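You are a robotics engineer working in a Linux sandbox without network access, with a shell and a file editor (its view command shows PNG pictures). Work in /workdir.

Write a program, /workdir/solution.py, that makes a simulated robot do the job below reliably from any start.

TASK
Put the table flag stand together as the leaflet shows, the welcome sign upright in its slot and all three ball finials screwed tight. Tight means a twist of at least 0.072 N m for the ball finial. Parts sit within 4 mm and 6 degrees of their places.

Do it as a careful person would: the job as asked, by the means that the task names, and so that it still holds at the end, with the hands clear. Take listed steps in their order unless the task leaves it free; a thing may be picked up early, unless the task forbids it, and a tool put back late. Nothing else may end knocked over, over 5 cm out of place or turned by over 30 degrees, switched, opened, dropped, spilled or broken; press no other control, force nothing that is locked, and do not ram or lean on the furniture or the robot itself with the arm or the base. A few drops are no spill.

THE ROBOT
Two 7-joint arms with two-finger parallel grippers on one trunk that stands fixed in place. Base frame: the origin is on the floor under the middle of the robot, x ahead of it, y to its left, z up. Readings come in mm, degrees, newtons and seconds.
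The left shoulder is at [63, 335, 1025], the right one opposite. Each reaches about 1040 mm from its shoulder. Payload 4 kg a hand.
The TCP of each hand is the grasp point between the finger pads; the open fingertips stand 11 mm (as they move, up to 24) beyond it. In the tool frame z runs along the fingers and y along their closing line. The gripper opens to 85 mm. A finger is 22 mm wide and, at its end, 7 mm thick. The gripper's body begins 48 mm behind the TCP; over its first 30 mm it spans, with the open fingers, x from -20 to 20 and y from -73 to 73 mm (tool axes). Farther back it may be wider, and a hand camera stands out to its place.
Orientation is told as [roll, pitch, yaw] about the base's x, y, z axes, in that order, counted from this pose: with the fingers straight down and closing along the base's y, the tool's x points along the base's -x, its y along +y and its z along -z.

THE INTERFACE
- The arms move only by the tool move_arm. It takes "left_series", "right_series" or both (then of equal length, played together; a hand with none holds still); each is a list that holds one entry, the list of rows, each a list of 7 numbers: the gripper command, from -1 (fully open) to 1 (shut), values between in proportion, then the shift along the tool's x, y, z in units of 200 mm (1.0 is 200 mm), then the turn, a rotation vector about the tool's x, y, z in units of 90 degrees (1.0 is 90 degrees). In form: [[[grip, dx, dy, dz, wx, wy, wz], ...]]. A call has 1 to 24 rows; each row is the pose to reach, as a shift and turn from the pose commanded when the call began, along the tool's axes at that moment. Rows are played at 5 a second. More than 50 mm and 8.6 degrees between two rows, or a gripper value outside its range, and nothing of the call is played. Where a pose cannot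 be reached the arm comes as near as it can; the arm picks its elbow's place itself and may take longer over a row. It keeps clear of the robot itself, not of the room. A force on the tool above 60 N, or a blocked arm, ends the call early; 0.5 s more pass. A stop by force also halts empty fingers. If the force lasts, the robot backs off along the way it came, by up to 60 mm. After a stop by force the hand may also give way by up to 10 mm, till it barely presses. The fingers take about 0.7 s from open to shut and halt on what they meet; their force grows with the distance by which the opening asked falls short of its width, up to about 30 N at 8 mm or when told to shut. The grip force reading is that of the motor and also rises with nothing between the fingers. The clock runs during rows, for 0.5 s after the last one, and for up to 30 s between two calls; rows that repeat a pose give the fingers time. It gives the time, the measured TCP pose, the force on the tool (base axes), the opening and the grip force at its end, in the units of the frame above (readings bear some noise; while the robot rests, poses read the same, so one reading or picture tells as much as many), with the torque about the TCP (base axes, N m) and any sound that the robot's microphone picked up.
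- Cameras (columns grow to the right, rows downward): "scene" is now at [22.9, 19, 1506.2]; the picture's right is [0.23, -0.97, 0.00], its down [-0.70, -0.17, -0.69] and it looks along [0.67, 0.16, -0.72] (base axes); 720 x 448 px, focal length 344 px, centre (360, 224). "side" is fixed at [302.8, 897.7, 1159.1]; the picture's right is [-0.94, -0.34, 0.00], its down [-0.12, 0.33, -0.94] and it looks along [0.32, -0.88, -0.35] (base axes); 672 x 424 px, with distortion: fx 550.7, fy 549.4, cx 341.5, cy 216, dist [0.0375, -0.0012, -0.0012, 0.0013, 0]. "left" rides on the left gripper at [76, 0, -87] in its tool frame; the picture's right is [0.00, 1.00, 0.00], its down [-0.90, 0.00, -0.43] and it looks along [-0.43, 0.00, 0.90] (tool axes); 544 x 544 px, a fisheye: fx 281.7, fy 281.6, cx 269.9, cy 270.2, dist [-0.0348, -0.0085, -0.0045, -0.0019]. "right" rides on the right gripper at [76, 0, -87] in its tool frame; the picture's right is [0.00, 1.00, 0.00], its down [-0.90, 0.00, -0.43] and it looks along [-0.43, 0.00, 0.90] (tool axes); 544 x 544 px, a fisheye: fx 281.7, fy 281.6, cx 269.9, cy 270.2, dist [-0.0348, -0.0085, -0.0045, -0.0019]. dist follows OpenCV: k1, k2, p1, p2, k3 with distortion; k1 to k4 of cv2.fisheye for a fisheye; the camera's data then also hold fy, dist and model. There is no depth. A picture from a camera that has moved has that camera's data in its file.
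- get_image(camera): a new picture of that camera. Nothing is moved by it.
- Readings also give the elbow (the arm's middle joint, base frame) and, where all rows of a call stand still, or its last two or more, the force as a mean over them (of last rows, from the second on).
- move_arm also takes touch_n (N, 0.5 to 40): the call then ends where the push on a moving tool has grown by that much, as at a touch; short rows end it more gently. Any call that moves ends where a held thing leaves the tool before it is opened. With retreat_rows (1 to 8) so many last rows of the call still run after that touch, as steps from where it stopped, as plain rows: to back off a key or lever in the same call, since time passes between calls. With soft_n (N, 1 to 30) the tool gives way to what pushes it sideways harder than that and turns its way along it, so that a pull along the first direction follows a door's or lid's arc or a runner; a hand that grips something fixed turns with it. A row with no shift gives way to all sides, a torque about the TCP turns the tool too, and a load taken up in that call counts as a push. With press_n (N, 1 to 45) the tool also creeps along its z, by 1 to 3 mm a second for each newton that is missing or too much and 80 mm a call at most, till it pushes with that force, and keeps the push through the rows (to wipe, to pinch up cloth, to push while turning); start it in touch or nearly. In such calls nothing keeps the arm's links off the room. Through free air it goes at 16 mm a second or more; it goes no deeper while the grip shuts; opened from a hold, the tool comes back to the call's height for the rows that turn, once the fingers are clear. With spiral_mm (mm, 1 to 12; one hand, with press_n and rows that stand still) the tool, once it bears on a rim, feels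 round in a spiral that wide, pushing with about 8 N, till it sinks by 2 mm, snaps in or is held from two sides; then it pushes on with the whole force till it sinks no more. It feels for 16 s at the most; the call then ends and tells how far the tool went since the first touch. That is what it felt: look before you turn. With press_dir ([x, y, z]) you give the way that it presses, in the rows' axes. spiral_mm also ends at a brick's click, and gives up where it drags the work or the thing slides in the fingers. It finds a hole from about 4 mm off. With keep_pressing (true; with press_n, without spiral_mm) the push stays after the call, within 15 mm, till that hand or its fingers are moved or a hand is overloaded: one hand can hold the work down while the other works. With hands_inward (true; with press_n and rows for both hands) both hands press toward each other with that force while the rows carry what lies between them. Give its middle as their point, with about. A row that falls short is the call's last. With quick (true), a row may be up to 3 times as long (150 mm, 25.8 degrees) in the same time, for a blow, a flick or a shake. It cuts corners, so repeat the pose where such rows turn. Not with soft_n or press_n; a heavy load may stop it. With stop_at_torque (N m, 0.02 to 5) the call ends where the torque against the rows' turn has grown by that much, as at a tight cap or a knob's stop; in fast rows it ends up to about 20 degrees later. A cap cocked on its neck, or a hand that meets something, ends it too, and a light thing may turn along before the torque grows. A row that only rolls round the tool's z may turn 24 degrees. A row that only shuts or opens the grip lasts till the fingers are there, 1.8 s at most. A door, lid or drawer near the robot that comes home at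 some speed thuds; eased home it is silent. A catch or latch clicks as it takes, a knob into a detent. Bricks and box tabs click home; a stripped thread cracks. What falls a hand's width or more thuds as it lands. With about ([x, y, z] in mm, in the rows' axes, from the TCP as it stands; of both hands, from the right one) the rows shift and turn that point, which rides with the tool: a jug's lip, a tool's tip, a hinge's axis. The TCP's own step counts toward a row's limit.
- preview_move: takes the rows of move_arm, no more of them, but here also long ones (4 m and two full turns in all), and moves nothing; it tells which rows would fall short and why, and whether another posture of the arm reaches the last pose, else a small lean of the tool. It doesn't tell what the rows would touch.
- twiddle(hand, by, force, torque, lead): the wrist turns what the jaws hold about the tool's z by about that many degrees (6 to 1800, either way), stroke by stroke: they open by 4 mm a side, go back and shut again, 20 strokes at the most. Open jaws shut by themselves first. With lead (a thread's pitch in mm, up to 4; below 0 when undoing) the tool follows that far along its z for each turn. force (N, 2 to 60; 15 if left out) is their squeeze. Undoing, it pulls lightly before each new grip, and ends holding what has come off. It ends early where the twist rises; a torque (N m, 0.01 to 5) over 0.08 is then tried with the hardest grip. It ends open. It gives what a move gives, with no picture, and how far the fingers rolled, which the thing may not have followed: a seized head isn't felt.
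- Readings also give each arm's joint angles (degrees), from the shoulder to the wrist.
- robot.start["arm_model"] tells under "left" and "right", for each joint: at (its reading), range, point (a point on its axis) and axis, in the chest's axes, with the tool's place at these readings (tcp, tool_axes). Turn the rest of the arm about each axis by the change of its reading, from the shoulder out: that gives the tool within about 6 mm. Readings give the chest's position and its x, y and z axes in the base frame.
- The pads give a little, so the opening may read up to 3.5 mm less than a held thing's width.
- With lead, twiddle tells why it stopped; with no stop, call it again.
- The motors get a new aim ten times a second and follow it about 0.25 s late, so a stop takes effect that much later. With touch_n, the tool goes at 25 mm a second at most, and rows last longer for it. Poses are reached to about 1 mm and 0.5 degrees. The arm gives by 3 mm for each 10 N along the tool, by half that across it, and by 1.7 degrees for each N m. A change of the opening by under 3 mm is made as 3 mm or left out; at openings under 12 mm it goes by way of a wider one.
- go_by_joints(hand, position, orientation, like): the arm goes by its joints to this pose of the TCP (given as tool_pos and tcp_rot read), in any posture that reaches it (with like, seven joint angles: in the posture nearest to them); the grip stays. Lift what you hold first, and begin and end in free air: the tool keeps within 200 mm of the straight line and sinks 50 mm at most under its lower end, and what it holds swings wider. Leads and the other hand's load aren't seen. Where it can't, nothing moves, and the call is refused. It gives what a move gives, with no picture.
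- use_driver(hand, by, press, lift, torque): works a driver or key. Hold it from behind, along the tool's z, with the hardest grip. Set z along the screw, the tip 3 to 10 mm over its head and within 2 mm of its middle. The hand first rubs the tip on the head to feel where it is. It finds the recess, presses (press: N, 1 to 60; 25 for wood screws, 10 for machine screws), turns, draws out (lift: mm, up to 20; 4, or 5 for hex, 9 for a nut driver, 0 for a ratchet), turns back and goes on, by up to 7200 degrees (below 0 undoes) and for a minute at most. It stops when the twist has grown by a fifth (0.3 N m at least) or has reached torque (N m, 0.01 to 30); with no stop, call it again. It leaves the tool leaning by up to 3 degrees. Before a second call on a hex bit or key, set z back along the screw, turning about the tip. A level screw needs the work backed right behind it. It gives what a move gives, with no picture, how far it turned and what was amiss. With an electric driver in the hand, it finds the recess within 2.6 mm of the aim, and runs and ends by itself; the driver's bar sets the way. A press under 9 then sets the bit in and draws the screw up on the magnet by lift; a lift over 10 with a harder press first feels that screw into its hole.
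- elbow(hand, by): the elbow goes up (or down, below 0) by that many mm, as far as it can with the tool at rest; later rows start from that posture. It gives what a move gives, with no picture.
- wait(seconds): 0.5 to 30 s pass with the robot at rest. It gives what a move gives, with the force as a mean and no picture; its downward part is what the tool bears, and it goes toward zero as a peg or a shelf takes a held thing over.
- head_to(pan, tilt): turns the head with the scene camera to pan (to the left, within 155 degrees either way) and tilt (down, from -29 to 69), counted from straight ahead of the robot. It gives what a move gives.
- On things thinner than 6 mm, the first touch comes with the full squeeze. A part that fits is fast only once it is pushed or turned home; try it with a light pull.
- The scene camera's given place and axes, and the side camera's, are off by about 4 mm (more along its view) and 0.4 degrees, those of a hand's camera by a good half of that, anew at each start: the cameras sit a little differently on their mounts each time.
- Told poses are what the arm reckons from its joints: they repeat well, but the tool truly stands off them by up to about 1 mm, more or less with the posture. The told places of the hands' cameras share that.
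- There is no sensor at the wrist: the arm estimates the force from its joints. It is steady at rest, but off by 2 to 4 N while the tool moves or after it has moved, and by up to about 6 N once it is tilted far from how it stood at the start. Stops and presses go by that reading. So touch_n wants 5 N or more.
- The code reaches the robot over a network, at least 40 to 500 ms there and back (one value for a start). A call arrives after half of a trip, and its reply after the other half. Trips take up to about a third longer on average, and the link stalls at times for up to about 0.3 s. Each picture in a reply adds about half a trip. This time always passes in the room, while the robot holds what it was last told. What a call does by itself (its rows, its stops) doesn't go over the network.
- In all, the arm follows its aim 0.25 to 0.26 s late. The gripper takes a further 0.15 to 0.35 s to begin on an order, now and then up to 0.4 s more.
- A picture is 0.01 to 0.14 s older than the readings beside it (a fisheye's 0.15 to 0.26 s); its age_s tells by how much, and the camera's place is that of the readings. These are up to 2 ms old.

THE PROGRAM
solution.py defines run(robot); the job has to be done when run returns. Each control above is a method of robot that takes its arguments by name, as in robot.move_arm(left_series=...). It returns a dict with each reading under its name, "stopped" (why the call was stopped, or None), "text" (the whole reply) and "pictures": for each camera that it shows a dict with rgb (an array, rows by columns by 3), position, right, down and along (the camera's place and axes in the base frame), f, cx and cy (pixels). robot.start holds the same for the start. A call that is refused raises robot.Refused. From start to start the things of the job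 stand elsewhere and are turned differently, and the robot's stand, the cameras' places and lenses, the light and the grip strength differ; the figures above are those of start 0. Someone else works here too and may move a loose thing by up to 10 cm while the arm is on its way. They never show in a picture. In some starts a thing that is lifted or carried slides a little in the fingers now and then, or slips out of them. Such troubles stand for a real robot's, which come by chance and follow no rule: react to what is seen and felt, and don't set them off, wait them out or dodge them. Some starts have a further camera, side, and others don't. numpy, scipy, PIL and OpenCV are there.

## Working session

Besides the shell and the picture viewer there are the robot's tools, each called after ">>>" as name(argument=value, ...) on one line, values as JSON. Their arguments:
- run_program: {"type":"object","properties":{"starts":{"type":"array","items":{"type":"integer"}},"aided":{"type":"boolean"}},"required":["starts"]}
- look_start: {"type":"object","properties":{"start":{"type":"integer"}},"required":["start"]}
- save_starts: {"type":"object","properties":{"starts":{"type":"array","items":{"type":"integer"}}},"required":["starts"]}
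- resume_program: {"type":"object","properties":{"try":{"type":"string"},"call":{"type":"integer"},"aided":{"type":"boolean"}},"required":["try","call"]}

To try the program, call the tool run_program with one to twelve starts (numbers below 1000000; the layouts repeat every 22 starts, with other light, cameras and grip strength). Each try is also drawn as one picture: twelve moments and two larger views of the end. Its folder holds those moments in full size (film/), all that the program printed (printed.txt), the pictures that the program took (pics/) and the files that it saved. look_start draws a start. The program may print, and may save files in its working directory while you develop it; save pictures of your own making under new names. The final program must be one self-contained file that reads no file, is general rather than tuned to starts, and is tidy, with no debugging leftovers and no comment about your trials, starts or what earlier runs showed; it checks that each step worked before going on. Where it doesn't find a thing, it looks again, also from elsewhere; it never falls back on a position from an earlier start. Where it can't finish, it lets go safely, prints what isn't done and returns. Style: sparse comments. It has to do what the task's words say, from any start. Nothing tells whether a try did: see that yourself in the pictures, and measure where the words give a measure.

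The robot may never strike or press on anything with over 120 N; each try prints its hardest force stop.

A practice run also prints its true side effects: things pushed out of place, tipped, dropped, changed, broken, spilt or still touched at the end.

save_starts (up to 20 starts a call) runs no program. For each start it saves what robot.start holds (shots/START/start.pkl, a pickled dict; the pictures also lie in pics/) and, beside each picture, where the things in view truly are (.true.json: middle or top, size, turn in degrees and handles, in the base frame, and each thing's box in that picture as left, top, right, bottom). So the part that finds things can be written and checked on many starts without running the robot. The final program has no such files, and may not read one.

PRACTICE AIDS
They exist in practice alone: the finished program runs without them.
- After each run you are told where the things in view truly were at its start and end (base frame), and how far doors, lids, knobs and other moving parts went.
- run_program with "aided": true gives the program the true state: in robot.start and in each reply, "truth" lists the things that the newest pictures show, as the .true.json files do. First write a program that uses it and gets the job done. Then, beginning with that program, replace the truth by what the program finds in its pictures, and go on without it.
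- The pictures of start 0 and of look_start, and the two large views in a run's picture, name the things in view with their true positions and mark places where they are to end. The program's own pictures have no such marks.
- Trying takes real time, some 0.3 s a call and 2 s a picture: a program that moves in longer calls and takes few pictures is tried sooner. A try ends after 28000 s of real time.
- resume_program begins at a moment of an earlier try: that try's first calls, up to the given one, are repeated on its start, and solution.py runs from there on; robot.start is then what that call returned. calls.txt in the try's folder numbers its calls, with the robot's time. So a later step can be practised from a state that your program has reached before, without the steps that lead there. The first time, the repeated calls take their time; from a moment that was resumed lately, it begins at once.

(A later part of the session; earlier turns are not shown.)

```bash
cd /workdir; cat dev/f_handling.py
```

```text
# ------------------------------------------------------ picking and placing

AWAY, LIFT, HOVER = 45.0, 45.0, 8.0
Plan = namedtuple("Plan", "cost arm grasps T hold seat")


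class Goal:
    """The poses (seats) that a part may take on a host, and how deep it goes in at entry."""

    def __init__(self, host, seats, costs=0.0, depth=0.0, entry=()):
        self.host, self.seats, self.depth, self.entry = host, np.array(seats), depth, entry
        self.costs = np.zeros(len(seats)) + costs

    @property
    def T(self):
        return self.host.T if self.host else np.eye(4)

    @property
    def up(self):
        return self.T[:3, 2]

    def tool(self, part, seat, height=0.0):
        """The tool's pose that holds the part this high over the seat."""
        return shifted(self.T @ seat, height * self.up) @ inv(part.local)

    def offset(self, part):
        """From the nearest seat: how far the part's leading end is aside and above, and its tilt."""
        local = inv(self.T) @ part.T
        seat = self.seats[np.linalg.norm(self.seats[:, :3, :3] - local[:3, :3], axis=(1, 2)).argmin()]
        end = apply(inv(seat), np.mean(self.entry, 0) - self.depth * Z)
        off = apply(local, end) - apply(seat, end)
        return norm(off[:2]), off[2], angle(local[:3, 2], seat[:3, 2])


def crowding(stations, opening, boxes):
    """A cost for how tightly the hand fits through each row of poses; infinite where it doesn't."""
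    def room(spheres, obstacles, enough):
        spheres = carried(stations.reshape(-1, 4, 4), spheres)
        return clearance(spheres, obstacles, enough).reshape(stations.shape[:2]).min(1)

    fingers, palm = room(finger_beads(opening), boxes, 5), room(palm_beads(opening), [TABLETOP, *boxes], 16)
    fits = (fingers > 0.6) & (palm > 4) & (room(finger_beads(opening), [TABLETOP], 1) > 0.3)
    return np.where(fits, (5 - fingers) / 2 + (16 - palm) / 6, np.inf)


def with_retreat(T):
    return np.stack([backed(T, d) for d in np.linspace(0, AWAY, 4)], -3)


def pinched(opening, width):
    return max(width - 4, 0.45) < opening < 1.06 * width + 3


def lifted(T):
    return shifted(T, LIFT * Z)


class Handler(Scene):
    def pinches(self, arm, part, grasps, ignored):
        """Tool poses that can take the part where it is, raised off what it rests on, with their holds and costs."""
        boxes = self.barriers(part, *ignored)
        contact = backed(part.T @ grasps.T, grasps.depth[:, None] - fingertip(grasps.width))[:, :3, 3]
        slew = rot(Z, grasps.slew)
        lies = shifted(np.tile(pose(R=slew) @ part.T, (len(contact), 1, 1)), contact - contact @ slew.T)
        T = lies @ grasps.T
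        keep = np.isfinite(arm.strain(shifted(T, 3 * Z))) & (T[:, 2, 2] < 0.05)
        T, lies, cost, depth = T[keep], lies[keep], grasps.cost[keep] + abs(grasps.slew) / 6, grasps.depth[keep]
        up = unit(Z - T[:, 2, 1:2] * T[:, :3, 1])
        bite = -depth * (up * T[:, :3, 2]).sum(1) + 11 * np.abs((up * T[:, :3, 0]).sum(1))
        fingers = np.vstack([finger_beads(grasps.opening), finger_beads(grasps.width)[-16:]])
        near = [TABLETOP, *(B for B in boxes if clearance(dots(part.middle[None, None]), [B], 100)[0] < 100)]
        tight = np.arange(len(T))
        while len(tight):
            tight = tight[(clearance(carried(T[tight], fingers), near, 1) < 0.8) & (bite[tight] >= grasps.bite)]
            T[tight] = shifted(T[tight], 0.5 * up[tight])
            bite[tight] -= 0.5
        keep = bite >= grasps.bite
        if grasps.slew:
            body = beads(part.shape.boxes)
            keep &= clearance(carried(lies, body), near, 2) > clearance(carried(part.T[None], body), near, 2) - 1.5
            keep &= clearance(carried(np.linalg.inv(T) @ part.T, body), hand_boxes(grasps.opening), 2) > 1.5
        T, lies, cost = T[keep], lies[keep], cost[keep] + 4 * grasps.bite / bite[keep]
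        stations = np.concatenate([with_retreat(T), shifted(T, LIFT / 2 * Z)[:, None], lifted(T)[:, None]], 1)
        cost += arm.strain(stations).max(1) + crowding(stations, grasps.opening, boxes)
        order = self.ranked(cost, 200)
        return T[order], np.linalg.inv(lies[order]) @ T[order], cost[order]

    def placings(self, arm, part, holds, costs, opening, goal, ignored=(), stay=0.0):
        """The best (cost, hold, seat) for the part, held with the tool at one of holds in its frame."""
        seats = goal.T @ goal.seats
        own = clearance(carried(seats, beads(part.shape.boxes)), self.scenery(part, goal.host, *ignored), 4)
        hold, seat = grid(np.arange(len(holds)), np.flatnonzero(own > 0)).T
        T = seats[seat] @ holds[hold]
        rises = [shifted(T, k * (goal.depth + 2 * HOVER) * goal.up)[:, None] for k in (0.3, 0.6, 1)]
        stations = np.concatenate([with_retreat(T), *rises], 1)
        outward = (unit(T[:, :3, 3] - arm.chain.shoulder) * T[:, :3, 2])[:, :2].sum(1)
        cost = (costs[hold] + goal.costs[seat] + (4 - own[seat]) / 2 + arm.strain(stations).max(1) - outward
                + stay * np.linalg.norm(T[:, :3, :3] - arm.T[:3, :3], axis=(1, 2)))
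        order = self.ranked(cost, 400)
        boxes = self.barriers(part, *ignored)
        cost = cost[order] + crowding(stations[order], opening, boxes)
        return [(cost[i], hold[order[i]], seat[order[i]]) for i in self.ranked(cost, 25)]

    def can_follow(self, arm, path):
        return len(arm.postures(path, [TABLETOP, *self.barriers(arm.load)])) > 0

    def plan(self, part, goal, ignored=(), arms=None):
        """The best way to take the part to the goal, or None; straight grasps come before slewed ones."""
        for slew in sorted({abs(grasps.slew) for grasps in part.shape.grasps}):
            plans = []
            for arm, grasps in itertools.product(arms or self.arms, part.shape.grasps):
                if abs(grasps.slew) == slew:
                    T, holds, costs = self.pinches(arm, part, grasps, ignored)
                    plans += [Plan(cost, arm, grasps, T[i], holds[i], seat) for cost, i, seat
                              in self.placings(arm, part, holds, costs, grasps.opening, goal, ignored)]
            for i in self.ranked(np.array([plan.cost for plan in plans]), 60):
                _, arm, _, T, hold, seat = plans[i]
                if (self.can_follow(arm, [backed(T, AWAY), T, lifted(T)])
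                        and self.can_follow(arm, self.way_in(goal.T @ goal.seats[seat] @ hold, goal))):
                    return plans[i]
        return None

    @staticmethod
    def way_in(T, goal):
        return [shifted(T, (goal.depth + HOVER) * goal.up), T, backed(T, AWAY)]

    def approach(self, arm, path, opening):
        """Goes to the start of a straight way toward a grasp."""
        arm.open_to(opening)
        path = [backed(path[0], AWAY), *path]
        if not (self.reach(arm, path) or self.rest(arm) and self.reach(arm, path)):
            raise Trouble(f"the {arm.side} arm finds no way there")

    def close_in(self, arm, T, width, shut=0.0):
        arm.follow(backed(T, AWAY))
        arm.way_out = arm.opening
        if arm.feel(T) > 3:
            raise Trouble("something is in the fingers' way")
        arm.open_to(shut)
        if not pinched(arm.opening, width):
            raise Trouble(f"the fingers closed to {arm.opening:.0f} mm")

    def let_go(self, arm):
        """Opens the hand as wide as it came in and draws it back."""
        if arm.way_out is not None:
            arm.open_to(arm.way_out)
            arm.way_out = arm.load = None
            arm.feel(backed(arm.T, AWAY), 12)

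    def pick(self, part, plan):
        (_, arm, grasps, T, hold, _), giver = plan, part.host
        if not giver:
            self.park(arm.other)
        self.approach(arm, [T, lifted(T)], grasps.opening)
        before, contact = part.T, backed(T, -15)[:3, 3]
        play = 0.7 if part in self.masts else 2
        prior = pose(contact), vec(play, play, 0.3, 0.5, 0.5, 3)
        pictures, scenery = [self.snap(arm)], self.scenery(part)
        self.expect([part], pictures)
        track([part], [prior], pictures, scenery, part, realigned(part, prior, pictures, scenery, self.rng))
        change = part.T @ inv(before)
        shift = (apply(change, contact) - contact) * (1, 1, 0)
        if norm(shift) > 7:
            raise Trouble(f"the {part.name} has moved")
        T = shifted(turned(T, rot(Z, rotvec(change[:3, :3])[2]), contact), shift)
        self.close_in(arm, backed(T, -grasps.sink), grasps.width, grasps.shut)
        part.T = T @ inv(hold)
        part.hand_to(arm)
        arm.load, arm.grasps = part, grasps
        if giver:
            self.let_go(giver)
            self.park(giver)
        arm.follow(lifted(arm.T), 8)
        pictures, planned = [self.snap(arm)], part.local
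        self.fit_load(arm, pictures)
        if self.absent(part, pictures):
            raise Trouble(f"the {part.name} isn't seen in the hand")
        if part not in self.flags:  # for the slim parts, one view tells less than the grasp itself
            part.local = planned

    def fit_load(self, arm, pictures, host=None, raised=None):
        """Finds the part in the hand, and its host; the part may have slid, or else the host have been raised."""
        part, parts = arm.load, self.chain(host) if host else []
        if not pinched(arm.opening, arm.grasps.width):
            raise Trouble(f"the {part.name} has left the tool")
        rolls = 8 if part in self.finials else 3
        priors = [*map(self.prior, parts), (backed(arm.T, -15), vec(2, 0.6, 2, rolls, 8, rolls))]
        doubts = (host, shifted(host.T, raised * Z)) if raised is not None else (
            part, realigned(part, priors[-1], pictures, self.scenery(part), self.rng))
        return track([*parts, part], priors, pictures, self.scenery(*parts, part), *doubts)

    def seats_for(self, arm, goal, stay=0.0):
        """The goal's seats that suit the part as it is held, the best first."""
        choices = self.placings(arm, arm.load, inv(arm.load.local)[None], np.zeros(1), arm.way_out, goal, stay=stay)
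        return [goal.seats[seat] for _, _, seat in choices]

    def carry(self, arm, goal, stay=0.0):
        """Brings the held part over one of the goal's seats; gives it, and whether the arm went far."""
        for seat in self.seats_for(arm, goal, stay):
            path = self.way_in(goal.tool(arm.load, seat), goal)
            if max(gap(arm.T, path[0])) < 20:
                arm.follow(path[0], 5)
                return seat, False
            self.park(arm.other)
            if self.reach(arm, path):
                return seat, True
        raise Trouble(f"the {arm.load.name} can't be placed as it is held")

    def spot(self, arm, goal, seat, avoided):
        """Pictures of the held part over its seat, for which the other hand goes where it sees most."""
        pictures, part = [self.snap(arm)], arm.load
        points = np.vstack([apply(goal.T, goal.entry) + rise * goal.up for rise in (1.5, 5)])
        blind = hidden(pictures[0].eye, points, np.concatenate([self.scenery(), arm.boxes()])).mean() >= 0.5
        path = self.way_in(goal.tool(part, seat), goal)
        swept = np.concatenate([placed(T, hand_boxes(arm.way_out)) for T in path])
        slope, ignored = (15, [part, goal.host]) if goal.host in self.masts else (35, [part])
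        avoided = avoided + [part.middle + 1000 * part.T[:3, 0]] * 2 * (part is self.sign)
        for _ in range(1 + blind):
            pictures += self.look(arm.other, np.vstack([points, points + 12 * goal.up]), slope, 150,
                                  [picture.eye for picture in pictures[int(blind):]] + avoided, ignored, swept)
        return pictures

    def insert(self, arm, goal):
        part, poor_views = arm.load, []
        for attempt in range(8):
            seat, far = self.carry(arm, goal, 4.0 * bool(attempt))
            anew = far or poor_views or attempt % 3 == 0
            pictures = self.spot(arm, goal, seat, poor_views) if anew else self.snaps(arm)
            seen, matched = self.fit_load(arm, pictures, goal.host)
            self.expect([part, goal.host], pictures)
            if goal.host is self.base and matched[0].sum() < 0.3 * seen[0].sum():
                raise Trouble("the base isn't where it was")
            if part in self.masts and attempt < 3 and (matched[-1] > 0.35 * (seen[-1] + 3)).sum() < 2:
                poor_views.append(pictures[-1].eye)
                continue
            if max(gap(arm.T, goal.tool(part, seat, goal.depth + HOVER))) > 2.5 + attempt / 3:
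                continue
            hover, home = arm.T, False
            try:
                home = self.press_home(arm, goal, seat)
            finally:
                if not home:
                    arm.feel(shifted(arm.T, (hover - arm.T)[2, 3] * goal.up), 10)
            if home:
                part.host, part.local = goal.host, seat
                self.let_go(arm)
                return self.confirm(part, goal, self.snaps(arm))
        raise Trouble(f"the {part.name} doesn't go in")

    def press_home(self, arm, goal, seat):
        """Lowers the held part into its seat; True if it is seen to be in."""
        part = arm.load

        def height(raised=0.0):
            self.fit_load(arm, self.snaps(arm), goal.host, raised)
            aside, above, tilt = goal.offset(part)
            return above if aside < 5 and tilt < 15 else np.inf

        arm.follow(goal.tool(part, seat, goal.depth + 4), 3)
        if arm.feel(goal.tool(part, seat, -2)) > 6.5:
            arm.spiral(-goal.up)
        above, pressed = height(), arm.T
        if part in self.finials:
            # A finial that has caught the stud takes the mast along in a light pull, once the arm's give is undone.
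            for _ in range(2):
                arm.follow(shifted(pressed, 4 * goal.up), 2)
            caught = height(3.5) < np.clip(above, 0.3, 2.5) + 1.5
            if caught:
                arm.feel(pressed)
            return caught
        if 2 < above < goal.depth / 2:
            arm.feel(goal.tool(part, seat, -2), 8)
        return above < goal.depth / 2

    def confirm(self, part, goal, pictures):
        """Checks in the pictures that a placed part sits in its seat."""
        parts = self.chain(part)
        priors = [self.prior(other) for other in parts]
        priors[-1] = part.T, np.maximum(priors[-1][1], (1.5, 1.5, 2, 2, 2, 0))
        track(parts, priors, pictures, self.scenery(*parts))
        aside, above, tilt = goal.offset(part)
        if self.absent(part, pictures) or aside > 4 or above > 4 or tilt > 8:
            raise Trouble(f"the {part.name} isn't seen in its place")

    def free_spots(self, part):
        """Places on the open table for the part, as it lies now but turned any way."""
        ys = np.arange(self.span[0], self.span[1] - 60, 20)
        spots = dots(grid(np.arange(550, 700, 20), ys, (TABLE + 10,)))[:, None]
        room = clearance(spots, self.scenery(part), 110)
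        cost = -room / 15 + np.linalg.norm(spots[:, 0, :3] - part.middle, axis=1) / 200
        seats, costs = [], []
        for i in self.ranked(cost, 8):
            for yaw in range(0, 360, 30):
                R = rot(Z, yaw) @ part.T[:3, :3]
                foot = vec(*(R @ part.shape.middle)[:2], (part.shape.corners @ R[2]).min() - 1.5)
                seats.append(pose(vec(*spots[i, 0, :2], TABLE) - foot, R))
                costs.append(cost[i])
        room = clearance(carried(np.array(seats), beads(part.shape.boxes)), self.scenery(part), 60)
        return np.array(seats), costs - room / 10

    def put_down(self, arm, goal):
        part = arm.load
        arm.feel(goal.tool(part, self.carry(arm, goal)[0]))
        part.hand_to(None)
        self.let_go(arm)

    def set_aside(self, part, goal=None):
        """Moves a loose part to open table; with a goal, to where it can be taken there from."""
        seats, costs = self.free_spots(part)
        here = part.T
        for _ in range(12):
            plan = self.plan(part, Goal(None, seats, costs, 15))
            if not plan:
                break
            part.T = seats[plan.seat]
            useful = not goal or self.plan(part, goal)
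            part.T = here
            if useful:
                self.pick(part, plan)
                costs[plan.seat] -= 20
                self.put_down(plan.arm, Goal(None, seats, costs, 15))
                return True
            costs[plan.seat % 12::12] += 3
        return False

    def hand_over(self, part, goal):
        """Lifts the part with one hand and takes it from there with the other, by a hold that suits the goal."""
        plan = self.plan(part, Goal(None, *self.free_spots(part), 15))
        if not plan:
            return False
        self.pick(part, plan)
        giver = plan.arm
        offers = np.array([pose((630, giver.out * 40, 920), tool_down(way + camera, 35, way))
                           for way in range(0, 360, 30) for camera in range(0, 360, 45)])
        for T in offers[self.ranked(giver.strain(offers) + giver.out * offers[:, 1, 2], 40)]:
            self.parts.append(Part("", OPEN_HAND, T))
            plan = self.plan(Part("", part.shape, T @ part.local), goal, [part], [giver.other])
            self.parts.pop()
            if plan and self.reach(giver, [T, backed(T, AWAY)]):
                self.pick(part, plan)
                return True
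        raise Trouble(f"the {part.name} can't be handed over")

    def shove(self, part, options, opening, force):
        """Moves a loose part with the fingers by the best option, given as (cost, arm, pose, shift)."""
        for i in self.ranked(np.array([option[0] for option in options]), 20):
            _, arm, T, shift = options[i]
            if self.can_follow(arm, [backed(T, AWAY), T, shifted(T, shift)]):
                self.park(arm.other)
                self.approach(arm, [T, shifted(T, shift)], opening)
                arm.way_out = opening
                if arm.feel(T) < 3:
                    arm.feel(shifted(T, shift), force)
                    part.T = shifted(part.T, (arm.T - T)[:3, 3] * (1, 1, 0) - 4 * unit(shift))
                    arm.feel(shifted(arm.T, -4 * unit(shift)), force)
                self.let_go(arm)
                return True
        return False

    def nudge(self, part):
        """Pushes a lying part that offers no grasp along its freest way, with the fingers shut."""
        body, boxes, options = beads(part.boxes), self.scenery(part), []
        stout = self.rng.choice(body[body[:, 3] > 0.6 * body[:, 3].max()], 250)
        hands = np.array([backed(pose(R=tool_down(*angles)), 25)
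                          for angles in self.rng.uniform((0, 0, -110), (360, 65, 110), (250, 3))])
        for way, length in grid(range(0, 360, 15), (30, 50)):
            slide = np.array([pose(k * level(way)) for k in np.linspace(0, length, 6)])
            room = clearance(carried(slide, body), boxes, 20)
            if room.min() < min(room[0], 0) - 4 or not in_area(part.middle + 100 * level(way)):
                continue
            aside = self.rng.uniform((0, -9, -2), (0, 9, 4), (250, 3)) @ rot(Z, way).T
            T = shifted(hands, stout[:, :3] - (stout[:, 3:] + 12) * level(way) + aside)
            start = shifted(T, -8 * level(way))
            stations = np.concatenate([with_retreat(start), slide @ T[:, None]], 1)
            cost = (crowding(stations, 0, boxes) + crowding(with_retreat(start), 0, part.boxes) - room[1:].mean() / 2
                    - length / 10 + level(way)[0] + np.abs((T[:, :3, 3] - part.middle) @ level(way + 90)) / 10)
            for arm in self.arms:
                options += [(c, arm, S, (length + 8) * level(way))
                            for c, S in zip(cost + arm.strain(stations).max(1), start)]
        return (part in self.finials or abs(part.T[2, 2]) < 0.9) and self.shove(part, options, 0, 8)

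    def fetch(self, part, goal):
        """Picks the part up so that it can go to the goal, after clearing the way if need be."""
        for _ in range(5):
            self.find(part)
            plan = self.plan(part, goal)
            if plan:
                return self.pick(part, plan)
            if part is self.sign and part.T[2, 2] < 0.9 and self.hand_over(part, goal):
                return
            ends = part.middle, apply(goal.T, goal.seats[0, :3, 3])
            near = [other for other in self.flags + self.finials if other is not part and not other.host
                    and other.local is not None and min(norm(other.middle - end) for end in ends) < 130]
            hindrances = (other for other in near if self.plan(part, goal, [other]))
            can_rest = part in self.flags + self.finials or part.T[2, 2] < 0.9
            if not (any(self.find(other) and self.set_aside(other) for other in hindrances)
                    or can_rest and self.set_aside(part, goal) or self.nudge(part)):
                break
        raise Trouble(f"there is no grasp for the {part.name}")
```

```bash
cd /workdir; cat dev/g_job.py
```

```text
# ----------------------------------------------------------------- the job

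FLIP = rot(X, 180)
FARTHEST = 762.0
SLACK = 16.0  # how far a hooked finger goes before the base follows
ASIDE = 45.0
# What the masts and flags will take up, counted from under the middle hole with y away from the robot
FLAG_ROOM = Shape([("brass", block((-110, 110), (-20, 20), (30, 205))),
                   ("white", block((-170, 170), (-20, 65), (75, 175)))])


class Job(Handler):
    def __init__(self, robot):
        super().__init__(robot)
        self.gathered, self.tight, self.to_go = [], set(), {}
        self.pulls, self.reviewed = 0, False

    @property
    def facing(self):
        """1 if the sign's side of the base faces the robot, else -1."""
        return np.sign(self.base.T[0, 1])

    def aside(self, flag):
        """By how many degrees a flag points behind the line of the masts."""
        return self.facing * wrap(heading(flag.T[:3, 0]) - heading(self.base.T[:3, 0]))

    def slot_goal(self):
        return Goal(self.base, [pose(SLOT - 8 * Z, rot(Z, turn)) for turn in (0, 180)], 0, 8,
                    SLOT + grid((-48, 48), (0,), (0,)))

    def hole_goal(self, hole):
        return Goal(self.base, [pose(hole - 21 * Z, rot(Z, roll)) for roll in ROLLS], 0, 21, [hole])

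    def sleeve_goal(self, mast):
        """Flags go on turned aside, where they leave room for the work on the finials."""
        along = heading(mast.T[:3, :3].T @ self.base.T[:3, 0])
        asides = np.repeat(np.arange(-75, 76, 15), 2)
        seats = [pose((top_of(mast) - SLEEVE) * Z, rot(Z, along + self.facing * aside) @ (FLIP if i % 2 else UPRIGHT))
                 for i, aside in enumerate(asides)]
        return Goal(mast, seats, 2 * (asides < 30) + np.abs(asides - ASIDE) / 30, 62, [top_of(mast) * Z])

    def stud_goal(self, mast):
        seats = [pose((top_of(mast) - ENGAGED) * Z, rot(Z, roll)) for roll in ROLLS]
        return Goal(mast, seats, 0, ENGAGED, [top_of(mast) * Z])

    def mast_in(self, hole):
        spot = apply(self.base.T, hole - 21 * Z)
        return next((mast for mast in self.masts if mast.host is self.base and norm(mast.T[:3, 3] - spot) < 30), None)

    def empty_hands(self, keep=()):
        for arm in self.arms:
            if arm.load and arm.load not in keep:
                self.put_down(arm, Goal(None, *self.free_spots(arm.load), 15))

    def draw_base(self):
        """Hooks the open fingers behind the base and draws it back within reach."""
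        self.pulls += 1
        back, middle = self.facing * self.base.T[:3, 1], self.base.T[:3, 3]
        edge = middle + (37.5 if self.facing > 0 else 9.5) * back + 30 * Z
        boxes, body = self.scenery(self.base, *self.guests(self.base)), beads(self.base.boxes)
        options = []
        for lean, camera, slant in grid((24, 30, 36, 42), (0, 180), range(-48, 49, 8)):
            R = tool_down(heading(back) + camera, lean, heading(back))
            T = pose(edge - (fingertip(85) - 15) * R[:, 2] + 14 * rot(np.cross(back, Z), lean) @ back, R)
            way = -level(heading(back) + slant)
            pull = way * (SLACK + (middle[0] - FARTHEST + 6) / -way[0])
            slide, follows = (np.array([pose(shift) for shift in np.linspace(0, end, 5)])
                              for end in (pull, pull - SLACK * way))
            room = clearance(carried(follows, body), boxes, 10)
            stations = np.concatenate([with_retreat(T), slide @ T, with_retreat(slide[-1] @ T)])
            cost = (lean / 10 + abs(slant) / 12 - room[1:].min() + crowding(stations[None], 85, boxes)[0]
                    + crowding(with_retreat(T)[None], 85, self.scenery())[0])
            options += [(cost + arm.strain(stations).max(), arm, T, pull) for arm in self.arms
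                        if not arm.load and room[1:].min() > 1]
        if self.shove(self.base, options, 85, 25):
            self.review()
        else:
            self.empty_hands()

    def gather(self, part):
        """Brings a flag or finial forward if the masts and flags would shut it in."""
        self.empty_hands()
        room = Part("", FLAG_ROOM, self.base.T @ pose(HOLES[1] - 30 * Z, rot(Z, 90 - 90 * self.facing)))
        self.parts.append(room)
        plan = self.plan(part, Goal(None, *self.free_spots(part), 15))
        self.parts.remove(room)
        if not plan:
            i = self.flags.index(part) if part in self.flags else 1
            mast = Part("", TALL_MAST if i == 1 else SHORT_MAST, self.base.T @ pose(HOLES[i] - 21 * Z))
            goal = self.sleeve_goal(mast) if part in self.flags else self.stud_goal(mast)
            for _ in range(3):
                self.find(part)
                if self.set_aside(part, goal) or self.set_aside(part) or not self.nudge(part):
                    break
        self.gathered.append(part.middle)

    def mount(self, candidates, goal):
        """Puts one of the loose candidates in its seat."""
        self.empty_hands([arm.load for arm in self.arms
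                          if arm.load in candidates and self.daring < 0.8 and self.seats_for(arm, goal)])
        if not any(arm.load for arm in self.arms):
            loose = [part for part in candidates if not part.host]
            known = [part for part in loose if part.local is not None]
            direct = (part for part in known if len(known) > 1 and self.plan(part, goal))
            self.fetch(next(direct, (known or loose)[0]), goal)
        arm = next(arm for arm in self.arms if arm.load)
        self.tight.discard(arm.load)
        self.to_go.pop(arm.load, None)
        self.insert(arm, goal)

    def shaft_grips(self, arm, mast, turn=0.0, keep_clear=NOTHING):
        """Paths that take a mast by its shaft from the side and turn it, as (cost, path), the best first."""
        foot, best = mast.T[:3, 3], top_of(mast) - 81
        ways = grid(np.arange(-100, 101, 8.0), (70, 80, 87), np.arange(best + 3, 45, -6.0))
        T = np.array([backed(pose(apply(mast.T, height * Z), tool_down(way, lean)), 13) for way, lean, height in ways])
        arcs = np.stack([turned(np.eye(4), rot(Z, k * turn), foot) @ T for k in np.linspace(0, 1, 5)], 1)
        stations = np.concatenate([with_retreat(T), arcs[:, 1:-1], with_retreat(arcs[:, -1])], 1)
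        cost = arm.strain(stations).max(1) + np.abs(ways[:, 1] - 80) / 15 + np.abs(ways[:, 2] - best) / 10
        near = self.ranked(cost, 500)
        riders = self.guests(mast)
        cost = (cost[near] + crowding(with_retreat(T[near]), 26, np.concatenate([NOTHING] + [p.boxes for p in riders]))
                + crowding(stations[near], 26, [*self.barriers(mast, *riders), *keep_clear]))
        return [(cost[i], arcs[near[i]]) for i in self.ranked(cost, 30)]

    def hold(self, arm, mast, path):
        self.approach(arm, path, 26)
        spot, pictures = backed(path[0], -13)[:3, 3], [self.snap(arm)]
        on_shaft = apply(inv(mast.T), spot)
        self.inspect(mast, pictures)
        self.expect(self.chain(mast), pictures)
        self.close_in(arm, shifted(path[0], (apply(mast.T, on_shaft) - spot) * (1, 1, 0)), 12)

    def turning_plan(self, mast, error):
        for turn in (error, error / 2, error / 3, error / 5):
            options = [(cost, arm, path) for arm in self.arms for cost, path in self.shaft_grips(arm, mast, turn)]
            for i in self.ranked(np.array([option[0] for option in options]), 30):
                _, arm, path = options[i]
                if self.can_follow(arm, [backed(path[0], AWAY), *path, backed(path[-1], AWAY)]):
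                    return arm, path, turn
        raise Trouble("there is no grasp to turn the mast")

    def aim(self, flag, aside, tolerance):
        """Turns the flag's mast by its shaft until the flag points that far aside."""
        self.empty_hands()
        mast = flag.host
        for _ in range(7):
            error = self.facing * (aside - self.aside(flag))
            if abs(error) < tolerance:
                return
            arm, path, turn = self.turning_plan(mast, error)
            self.park(arm.other)
            self.hold(arm, mast, path)
            if abs(error) < 10:
                turn = np.clip(self.facing * (aside - self.aside(flag)), turn - 3, turn + 3)
            start, turns = arm.T, np.linspace(0, turn, min(int(abs(turn) / 4) + 2, 24))
            arm.play([(turned(start, rot(Z, t), backed(start, -13)[:3, 3]), 1.0) for t in turns])
            flag.T = turned(flag.T, rot(Z, turn), flag.T[:3, 3])
            self.let_go(arm)
            self.inspect(mast, [self.snap(arm)])
        raise Trouble(f"the {flag.name} doesn't point the right way")

    @staticmethod
    def arc(centre, lean, start, end):
        """Tool poses that hold a ball at a lean and swing round the upright through it."""
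        ways = np.linspace(start, end, int(np.ceil(abs(end - start) / 7.5)) + 1)
        return np.array([backed(pose(centre, tool_down(way, lean)), 16) for way in ways])

    def screwing_plan(self, finial, flag):
        """The hand that turns the finial, its stroke as (lean, start, end), and the other's path to the shaft."""
        mast, centre = finial.host, apply(finial.T, BALL * Z)
        boxes = self.barriers(finial, mast)
        options = []
        for arm in self.arms:
            for side, lean, sweep in grid((-30, -15, 0, 15, 30), (18, 25, 32, 40), (60, 90, 120, 150)):
                way = heading(centre - arm.chain.shoulder) + side
                stroke = lean, way + sweep / 2, way - sweep / 2
                arc = self.arc(centre - THREAD / 2 * Z, *stroke)[::2]
                stations = np.concatenate([arc, with_retreat(arc[0]), with_retreat(arc[-1])])
                cost = arm.strain(stations).max() / 2 + lean / 20 + 400 / sweep + abs(side) / 40
                if np.isfinite(cost):
                    options.append((cost + crowding(stations[None], 30, boxes)[0], arm, stroke, stations))
        for flag_swing, i in grid((75, 0), self.ranked(np.array([option[0] for option in options]), 25)):
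            _, arm, stroke, stations = options[i]
            if self.can_follow(arm, [backed(stations[0], AWAY), *stations[:-8]]):
                swept = np.concatenate([placed(T, hand_boxes(30)) for T in stations[::2]])
                swept[:, 3, :3] += 8
                swept = np.concatenate([swept] + [placed(turned(flag.T, rot(Z, -turn), centre), flag.shape.boxes[1:])
                                                  for turn in range(0, flag_swing, 8)])
                for _, path in self.shaft_grips(arm.other, mast, 0, swept)[:10]:
                    if self.can_follow(arm.other, [backed(path[0], AWAY), path[0]]):
                        return arm, stroke, path[:1]
        raise Trouble("there is no way to turn the finial")

    def twist(self, arm, centre, lean, start, end):
        """Swings the open hand to start, takes the ball and turns it to end."""
        now = start + wrap(heading(arm.T[:3, 0]) - start)
        arm.play([(T, grip_for(30)) for T in (arm.T, *self.arc(centre, lean, now, start))])
        poses = self.arc(centre, lean, start, end)
        arm.play([(poses[0], grip_for(30))] + [(T, 1.0) for T in poses])
        if not pinched(arm.opening, 18):
            raise Trouble("the finial isn't between the fingers")

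    def tighten(self, finial, flag):
        """Screws the finial down while the other hand holds the mast, then turns the flag straight by it."""
        self.empty_hands()
        arm, stroke, path = self.screwing_plan(finial, flag)
        mast, (lean, start, end) = finial.host, stroke
        self.park(arm)
        self.hold(arm.other, mast, path)
        self.approach(arm, self.arc(apply(finial.T, BALL * Z), *stroke)[::2], 30)
        pictures = self.snaps(arm)
        self.inspect(mast, pictures)
        self.expect([finial], pictures)
        centre = apply(finial.T, BALL * Z)
        self.close_in(arm, self.arc(centre, *stroke)[0], 18)
        centre -= self.thread_left(finial) * Z
        self.screw_down(arm, finial, flag, centre, stroke)
        self.tight.add(finial)
        arm.open_to(30)
        self.let_go(arm.other)
        for _ in range(5):
            self.inspect(mast, self.snaps(arm))
            turn = np.clip(-self.facing * self.aside(flag), end - start, start - end)
            if abs(turn) < 1.5:
                break
            self.twist(arm, centre, lean, (start + end - turn) / 2, (start + end + turn) / 2)
            arm.open_to(30)
            flag.T = turned(flag.T, rot(Z, turn), flag.T[:3, 3])
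        self.let_go(arm)

    @staticmethod
    def thread_left(finial):
        return max(0.0, finial.local[2, 3] - (top_of(finial.host) - ENGAGED - THREAD))

    def screw_down(self, arm, finial, flag, centre, stroke):
        """Turns the finial until it sits on the flag and the mast, or the ball, slips in the full grip."""
        lean, start, end = stroke
        left, first = self.thread_left(finial), heading(flag.T[:3, 0])
        to_go, spent, swung = self.to_go.get(finial, 360 * THREAD / PITCH), 0.0, 0.0
        while spent < 4000 and swung < 70:
            sweep = 50 if swung > 20 else np.clip(to_go - 130, 50, start - end)
            self.twist(arm, centre + left * Z, lean, start, start - sweep)
            self.inspect(finial, [self.snap(arm.other)])
            left, swung = self.thread_left(finial), wrap(first - heading(flag.T[:3, 0]))
            spent, to_go = spent + sweep, to_go - sweep
            if left > 1.5:
                to_go = max(to_go, 360 * (left - 1) / PITCH)
            elif swung > (30 if to_go < 0 else 70) or to_go < -500:
                return
            self.to_go[finial] = to_go
        raise Trouble("the finial doesn't go down its thread")

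    def steps(self):
        """The next steps in the leaflet's order, as (description, action, arguments); any one may go first."""
        masts = [self.mast_in(hole) for hole in HOLES]
        if self.base.T[0, 3] > FARTHEST and self.pulls < 5:
            return [("draw the base nearer", self.draw_base)]
        for part in self.flags + self.finials:
            new = part.local is not None and all(norm(part.middle - spot) > 15 for spot in self.gathered)
            if new and not any(masts) and self.daring < 0.8:
                return [(f"bring the {part.name} forward", self.gather, part)]
        if self.sign.host is not self.base:
            return [("put the sign in its slot", self.mount, [self.sign], self.slot_goal())]
        todo = [("set a mast", self.mount, self.masts[:1] if i == 1 else self.masts[1:], self.hole_goal(HOLES[i]))
                for i in (0, 2, 1) if not masts[i]]
        if todo:
            return todo
        for flag in self.flags:
            if flag.host in masts and not -25 < self.aside(flag) < 110:
                return [(f"turn the {flag.name} aside", self.aim, flag, ASIDE, 15)]
        todo = [(f"put the {self.flags[i].name} on", self.mount, [self.flags[i]], self.sleeve_goal(masts[i]))
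                for i in (2, 0, 1) if self.flags[i].host is not masts[i]]
        if todo:
            return todo
        for i in (2, 1, 0):
            finial = next((finial for finial in self.finials if finial.host is masts[i]), None)
            if finial in self.tight:
                continue
            if i and self.aside(self.flags[i - 1]) < 22:
                return [(f"turn the {self.flags[i - 1].name} aside", self.aim, self.flags[i - 1], ASIDE, 15)]
            if finial:
                return [("screw a finial tight", self.tighten, finial, self.flags[i])]
            return [("put a finial on", self.mount, self.finials, self.stud_goal(masts[i]))]
        if not self.reviewed:
            return [("check the stand", self.review)]
        return [(f"turn the {flag.name} straight", self.aim, flag, 0, 2)
                for flag in self.flags if abs(self.aside(flag)) > 3]

    def free_hands(self):
        """Draws the hands out of the work, but for one that still holds its load."""
        for arm in sorted(self.arms, key=lambda arm: -arm.T[2, 3]):
            if arm.load and not pinched(arm.opening, arm.grasps.width):
                self.lose(arm.load)
                arm.load = None
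            if not arm.load:
                self.let_go(arm)

    def assemble(self):
        """Works through the steps and looks again after each that fails; True once none is left."""
        failures, description = 0, "look the table over"
        for count in range(80):
            try:
                self.daring = 0.3 * failures
                self.free_hands()
                if failures == 3 or failures and any(part.local is None for part in self.pieces):
                    self.survey()
                if failures or not count:
                    self.review()
                todo = self.steps()
                if not todo:
                    return True
                description, action, *arguments = todo[failures // 2 % len(todo)]
                self.reviewed = False
                action(*arguments)
                failures, self.reviewed = 0, action == self.review
            except (Trouble, self.robot.Refused) as trouble:
                print(f"Could not {description}: {trouble}")
                failures += 1
                if failures == 7:
                    break
        return False

    def withdraw(self):
        for action, *arguments in [(self.free_hands,), (self.empty_hands,), *((self.park, arm) for arm in self.arms)]:
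            try:
                action(*arguments)
            except (Trouble, self.robot.Refused) as trouble:
                print(f"Could not draw the hands back: {trouble}")


def run(robot):
    job = Job(robot)
    done = job.assemble()
    job.withdraw()
    if done:
        print("The flag stand is together.")
    else:
        undone = [f"the {part.name} isn't mounted" for part in job.pieces if not part.rides_on(job.base)]
        undone += ["a finial isn't tight" for finial in job.finials if finial not in job.tight]
        print("Not done:", "; ".join(undone or ["the flags' direction isn't confirmed"]))
```

```bash
cd /workdir; ls runs | tail -20; ls runs/045_start203; cat runs/045_start203/printed.txt | head -50; cat dev/up.py; cat dev/replay.py; ls runs/045_start203/pics | wc -l
```

```text
044_start134
044_start135
044_start136
044_start137
044_start138
044_start139
044_start140
044_start141
045_start200
045_start201
045_start202
045_start203
045_start204
045_start205
045_start206
045_start207
045_start208
045_start209
045_start210
045_start211
calls.txt
film
film.png
pics
printed.txt
solution.py
Could not bring the red flag forward: stopped (left hand): the held thing left the tool; the commanded pose is now the measured one
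Could not put a finial on: the ball finial isn't seen in its place
Could not turn the white flag aside: the fingers closed to 0 mm
Could not set a mast: there is no grasp for the short mast
Could not set a mast: there is no grasp for the short mast
Could not set a mast: there is no grasp for the short mast
Could not set a mast: there is no grasp for the short mast
Could not set a mast: there is no grasp for the short mast
Not done: the short mast isn't mounted; the white flag isn't mounted; the ball finial isn't mounted; the ball finial isn't mounted; the ball finial isn't mounted; a finial isn't tight; a finial isn't tight; a finial isn't tight
# up.py RUN from to [step] [size]: tile an unaided run's pictures
import sys,glob,json,cv2,numpy as np
D=glob.glob('/workdir/runs/'+sys.argv[1]+'*')[0]; a,b=int(sys.argv[2]),int(sys.argv[3]); st=int(sys.argv[4]) if len(sys.argv)>4 else 1; S=int(sys.argv[5]) if len(sys.argv)>5 else 320
fs=[f for f in sorted(glob.glob(D+'/pics/*.png'),key=lambda f:int(f.split('/')[-1].split('_')[0])) if not f.split('/')[-1].startswith('000_')]
calls=[l.split() for l in open(D+'/calls.txt') if 'get_image' in l]; ims=[]
for i in range(a,b,st):
    im=cv2.resize(cv2.imread(fs[i]),(S,S),interpolation=cv2.INTER_AREA); p=json.load(open(fs[i][:-3]+'json'))['position']
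    cv2.putText(im,'%d c%s %ss %s'%(i,calls[i][0],calls[i][1].split('.')[0],fs[i].split('_')[-1][0]),(2,14),0,.5,(0,255,255),1); cv2.putText(im,'%.0f %.0f %.0f'%tuple(p),(2,S-5),0,.5,(0,255,255),1); ims.append(im)
C=1600//S; o=np.zeros((S*((len(ims)+C-1)//C),S*C,3),np.uint8)
for k,i in enumerate(ims): o[S*(k//C):S*(k//C+1),S*(k%C):S*(k%C+1)]=i
cv2.imwrite('/tmp/m.png',o)
from lib import *
import json
CAM=np.column_stack([vec(0,1,0),np.cross(SIGHT,vec(0,1,0)),SIGHT])
def upics(run,idx,opening):
    D=rundir(run); fs=[f for f in sorted(glob.glob(D+'/pics/*.png'),key=lambda f:int(f.split('/')[-1].split('_')[0])) if not f.split('/')[-1].startswith('000_')]; out=[]
    for i in idx:
        d=json.load(open(fs[i][:-3]+'json')); d['rgb']=cv2.imread(fs[i])[...,::-1]
        R=np.column_stack([d[k] for k in ('right','down','along')])@CAM.T; R=frame(R[:,2],R[:,0]); T=pose(vec(*d['position'])-R@LENS,R)
        p=Picture(d,T,placed(T,hand_boxes(opening))); p.raw=d['rgb']; p.side=fs[i].split('_')[-1][:-4]; p.n=i; out.append(p)
    return out
def overview(run):
    ps=upics(run,range(12),85); cams={}
    for s in HANDS:
        own=[p for p in ps if p.side==s]; wood=np.median(np.vstack([p.table_tones() for p in own]),0)
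        for p in own: p.develop(wood,np.zeros(3))
        cams[s]=wood,lens_offset(own,85)
        for p in own: p.develop(*cams[s])
    return ps,cams
class Rep(Job):
    def overview(s): return s.ps
    def examine(s,p): s.log.append('DOUBT %s %s'%(p.name,p.middle)); return []
    def locate(s,kind,*a,**k):
        r=Job.locate(s,kind,*a,**k); s.log.append('%s %s'%(kind[0].name,' | '.join('%.2f %s'%(q,np.round(apply(T,kind[0].shape.middle))) for q,T in r[:len(kind)+2]))); s.found[kind[0].name]=r; return r
def survey(run,seed=0):
    j=Rep(FakeRobot(START)); j.rng=np.random.default_rng(seed); j.ps,j.cams=overview(run); j.log=[]; j.found={}; j.survey(); return j
if __name__=='__main__':
    j=survey(sys.argv[1]); print(j.cams); print('\n'.join(j.log))
450
```

```bash
cd /workdir; awk '{print}' runs/045_start203/calls.txt | sed -n 1,5p | cut -c1-200; grep -c . runs/045_start203/calls.txt; grep -n twiddle runs/045_start203/calls.txt | head; cd dev; python up.py 045_start203 40 160 3 200
```

```text
1 6.7 s go_by_joints
2 15.3 s go_by_joints
3 16.5 s wait
4 16.6 s get_image
5 19.2 s go_by_joints
1015
```

View /tmp/m.png

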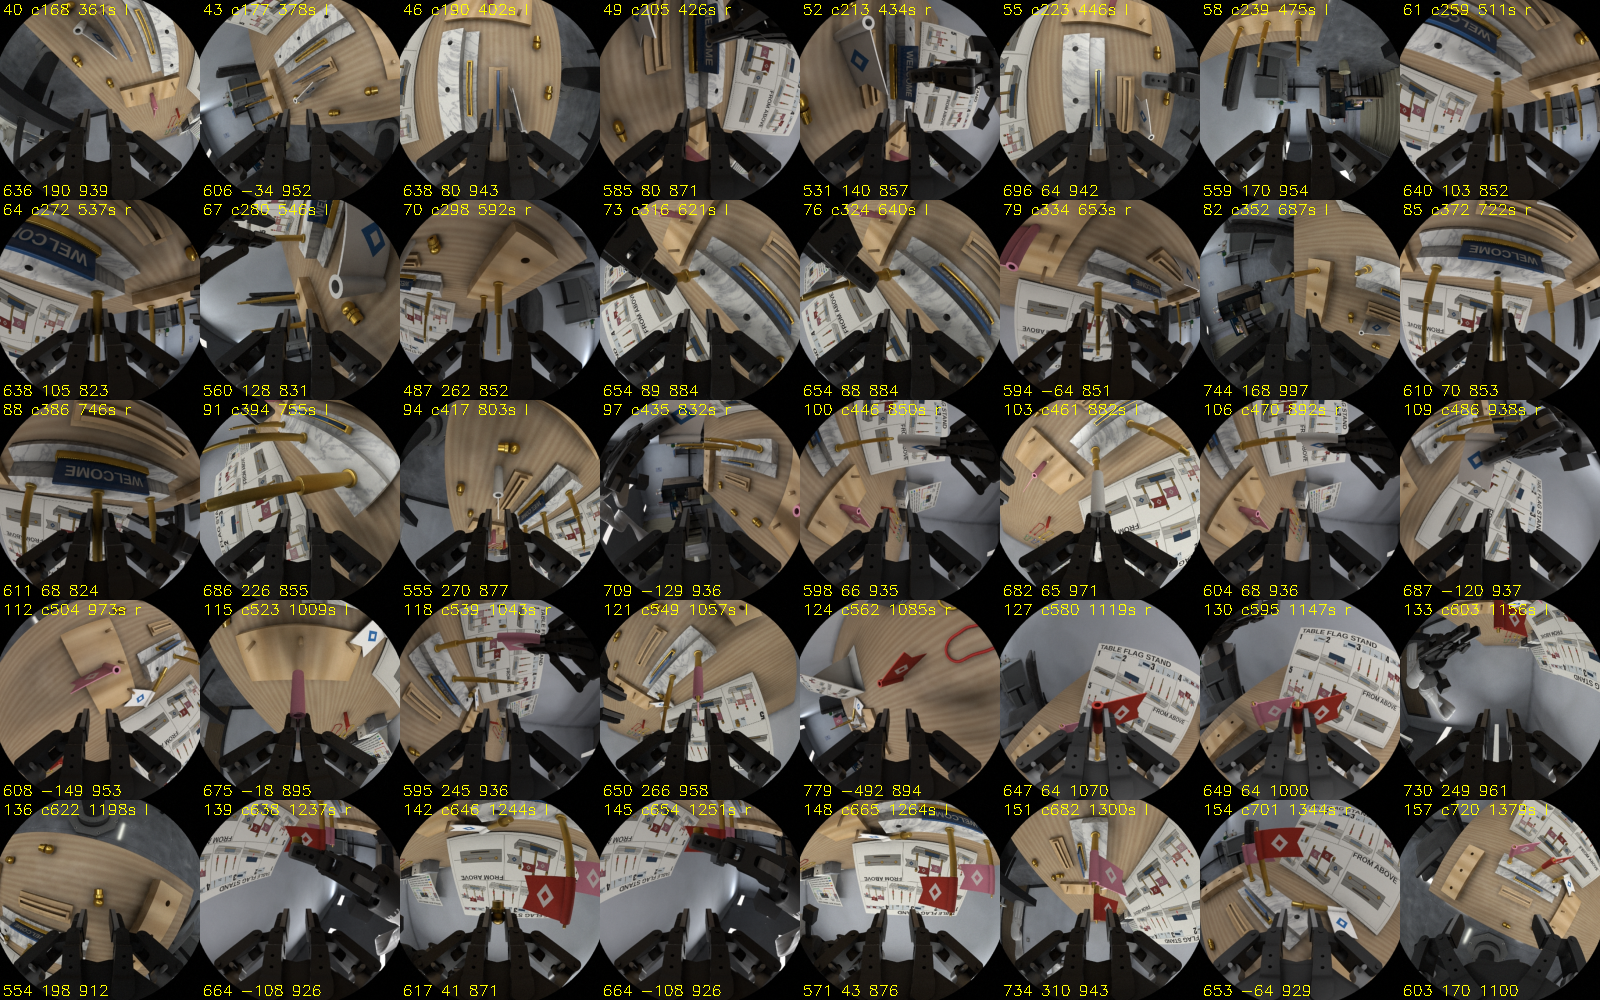

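```bash
cd /workdir/dev; python up.py 045_start203 136 152 1 400; sed -n 620,690p ../runs/045_start203/calls.txt | tr '\n' ';' | cut -c1-2500
```

```text
620 1196.9 s go_by_joints;621 1198.1 s wait;622 1198.2 s get_image;623 1199.3 s move_arm;624 1202.4 s move_arm;625 1203.6 s move_arm;626 1205.5 s move_arm;627 1206.6 s wait;628 1206.8 s get_image;629 1212.3 s go_by_joints;630 1216.0 s go_by_joints;631 1226.2 s go_by_joints;632 1227.3 s go_by_joints;633 1228.4 s wait;634 1228.6 s get_image;635 1229.8 s move_arm;636 1236.2 s go_by_joints;637 1237.3 s wait;638 1237.5 s get_image;639 1239.0 s move_arm;640 1240.1 s wait;641 1240.3 s get_image;642 1241.6 s wait;643 1241.8 s get_image;644 1243.2 s move_arm;645 1244.4 s wait;646 1244.5 s get_image;647 1245.8 s wait;648 1246.0 s get_image;649 1247.7 s move_arm;650 1249.0 s move_arm;651 1250.1 s wait;652 1250.3 s get_image;653 1251.6 s wait;654 1251.7 s get_image;655 1253.3 s move_arm;656 1254.2 s move_arm;657 1255.4 s wait;658 1255.5 s get_image;659 1256.8 s wait;660 1257.0 s get_image;661 1258.4 s move_arm;662 1259.7 s move_arm;663 1262.7 s move_arm;664 1263.9 s wait;665 1264.0 s get_image;666 1265.4 s wait;667 1265.5 s get_image;668 1272.3 s go_by_joints;669 1273.6 s move_arm;670 1275.5 s go_by_joints;671 1277.9 s go_by_joints;672 1281.1 s go_by_joints;673 1282.6 s go_by_joints;674 1283.8 s wait;675 1283.9 s get_image;676 1285.5 s go_by_joints;677 1288.9 s go_by_joints;678 1292.4 s go_by_joints;679 1297.7 s go_by_joints;680 1299.4 s go_by_joints;681 1300.6 s wait;682 1300.7 s get_image;683 1305.3 s go_by_joints;684 1307.1 s go_by_joints;685 1309.1 s go_by_joints;686 1310.5 s go_by_joints;687 1311.7 s wait;688 1311.8 s get_image;689 1316.7 s go_by_joints;690 1321.1 s go_by_joints;
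```

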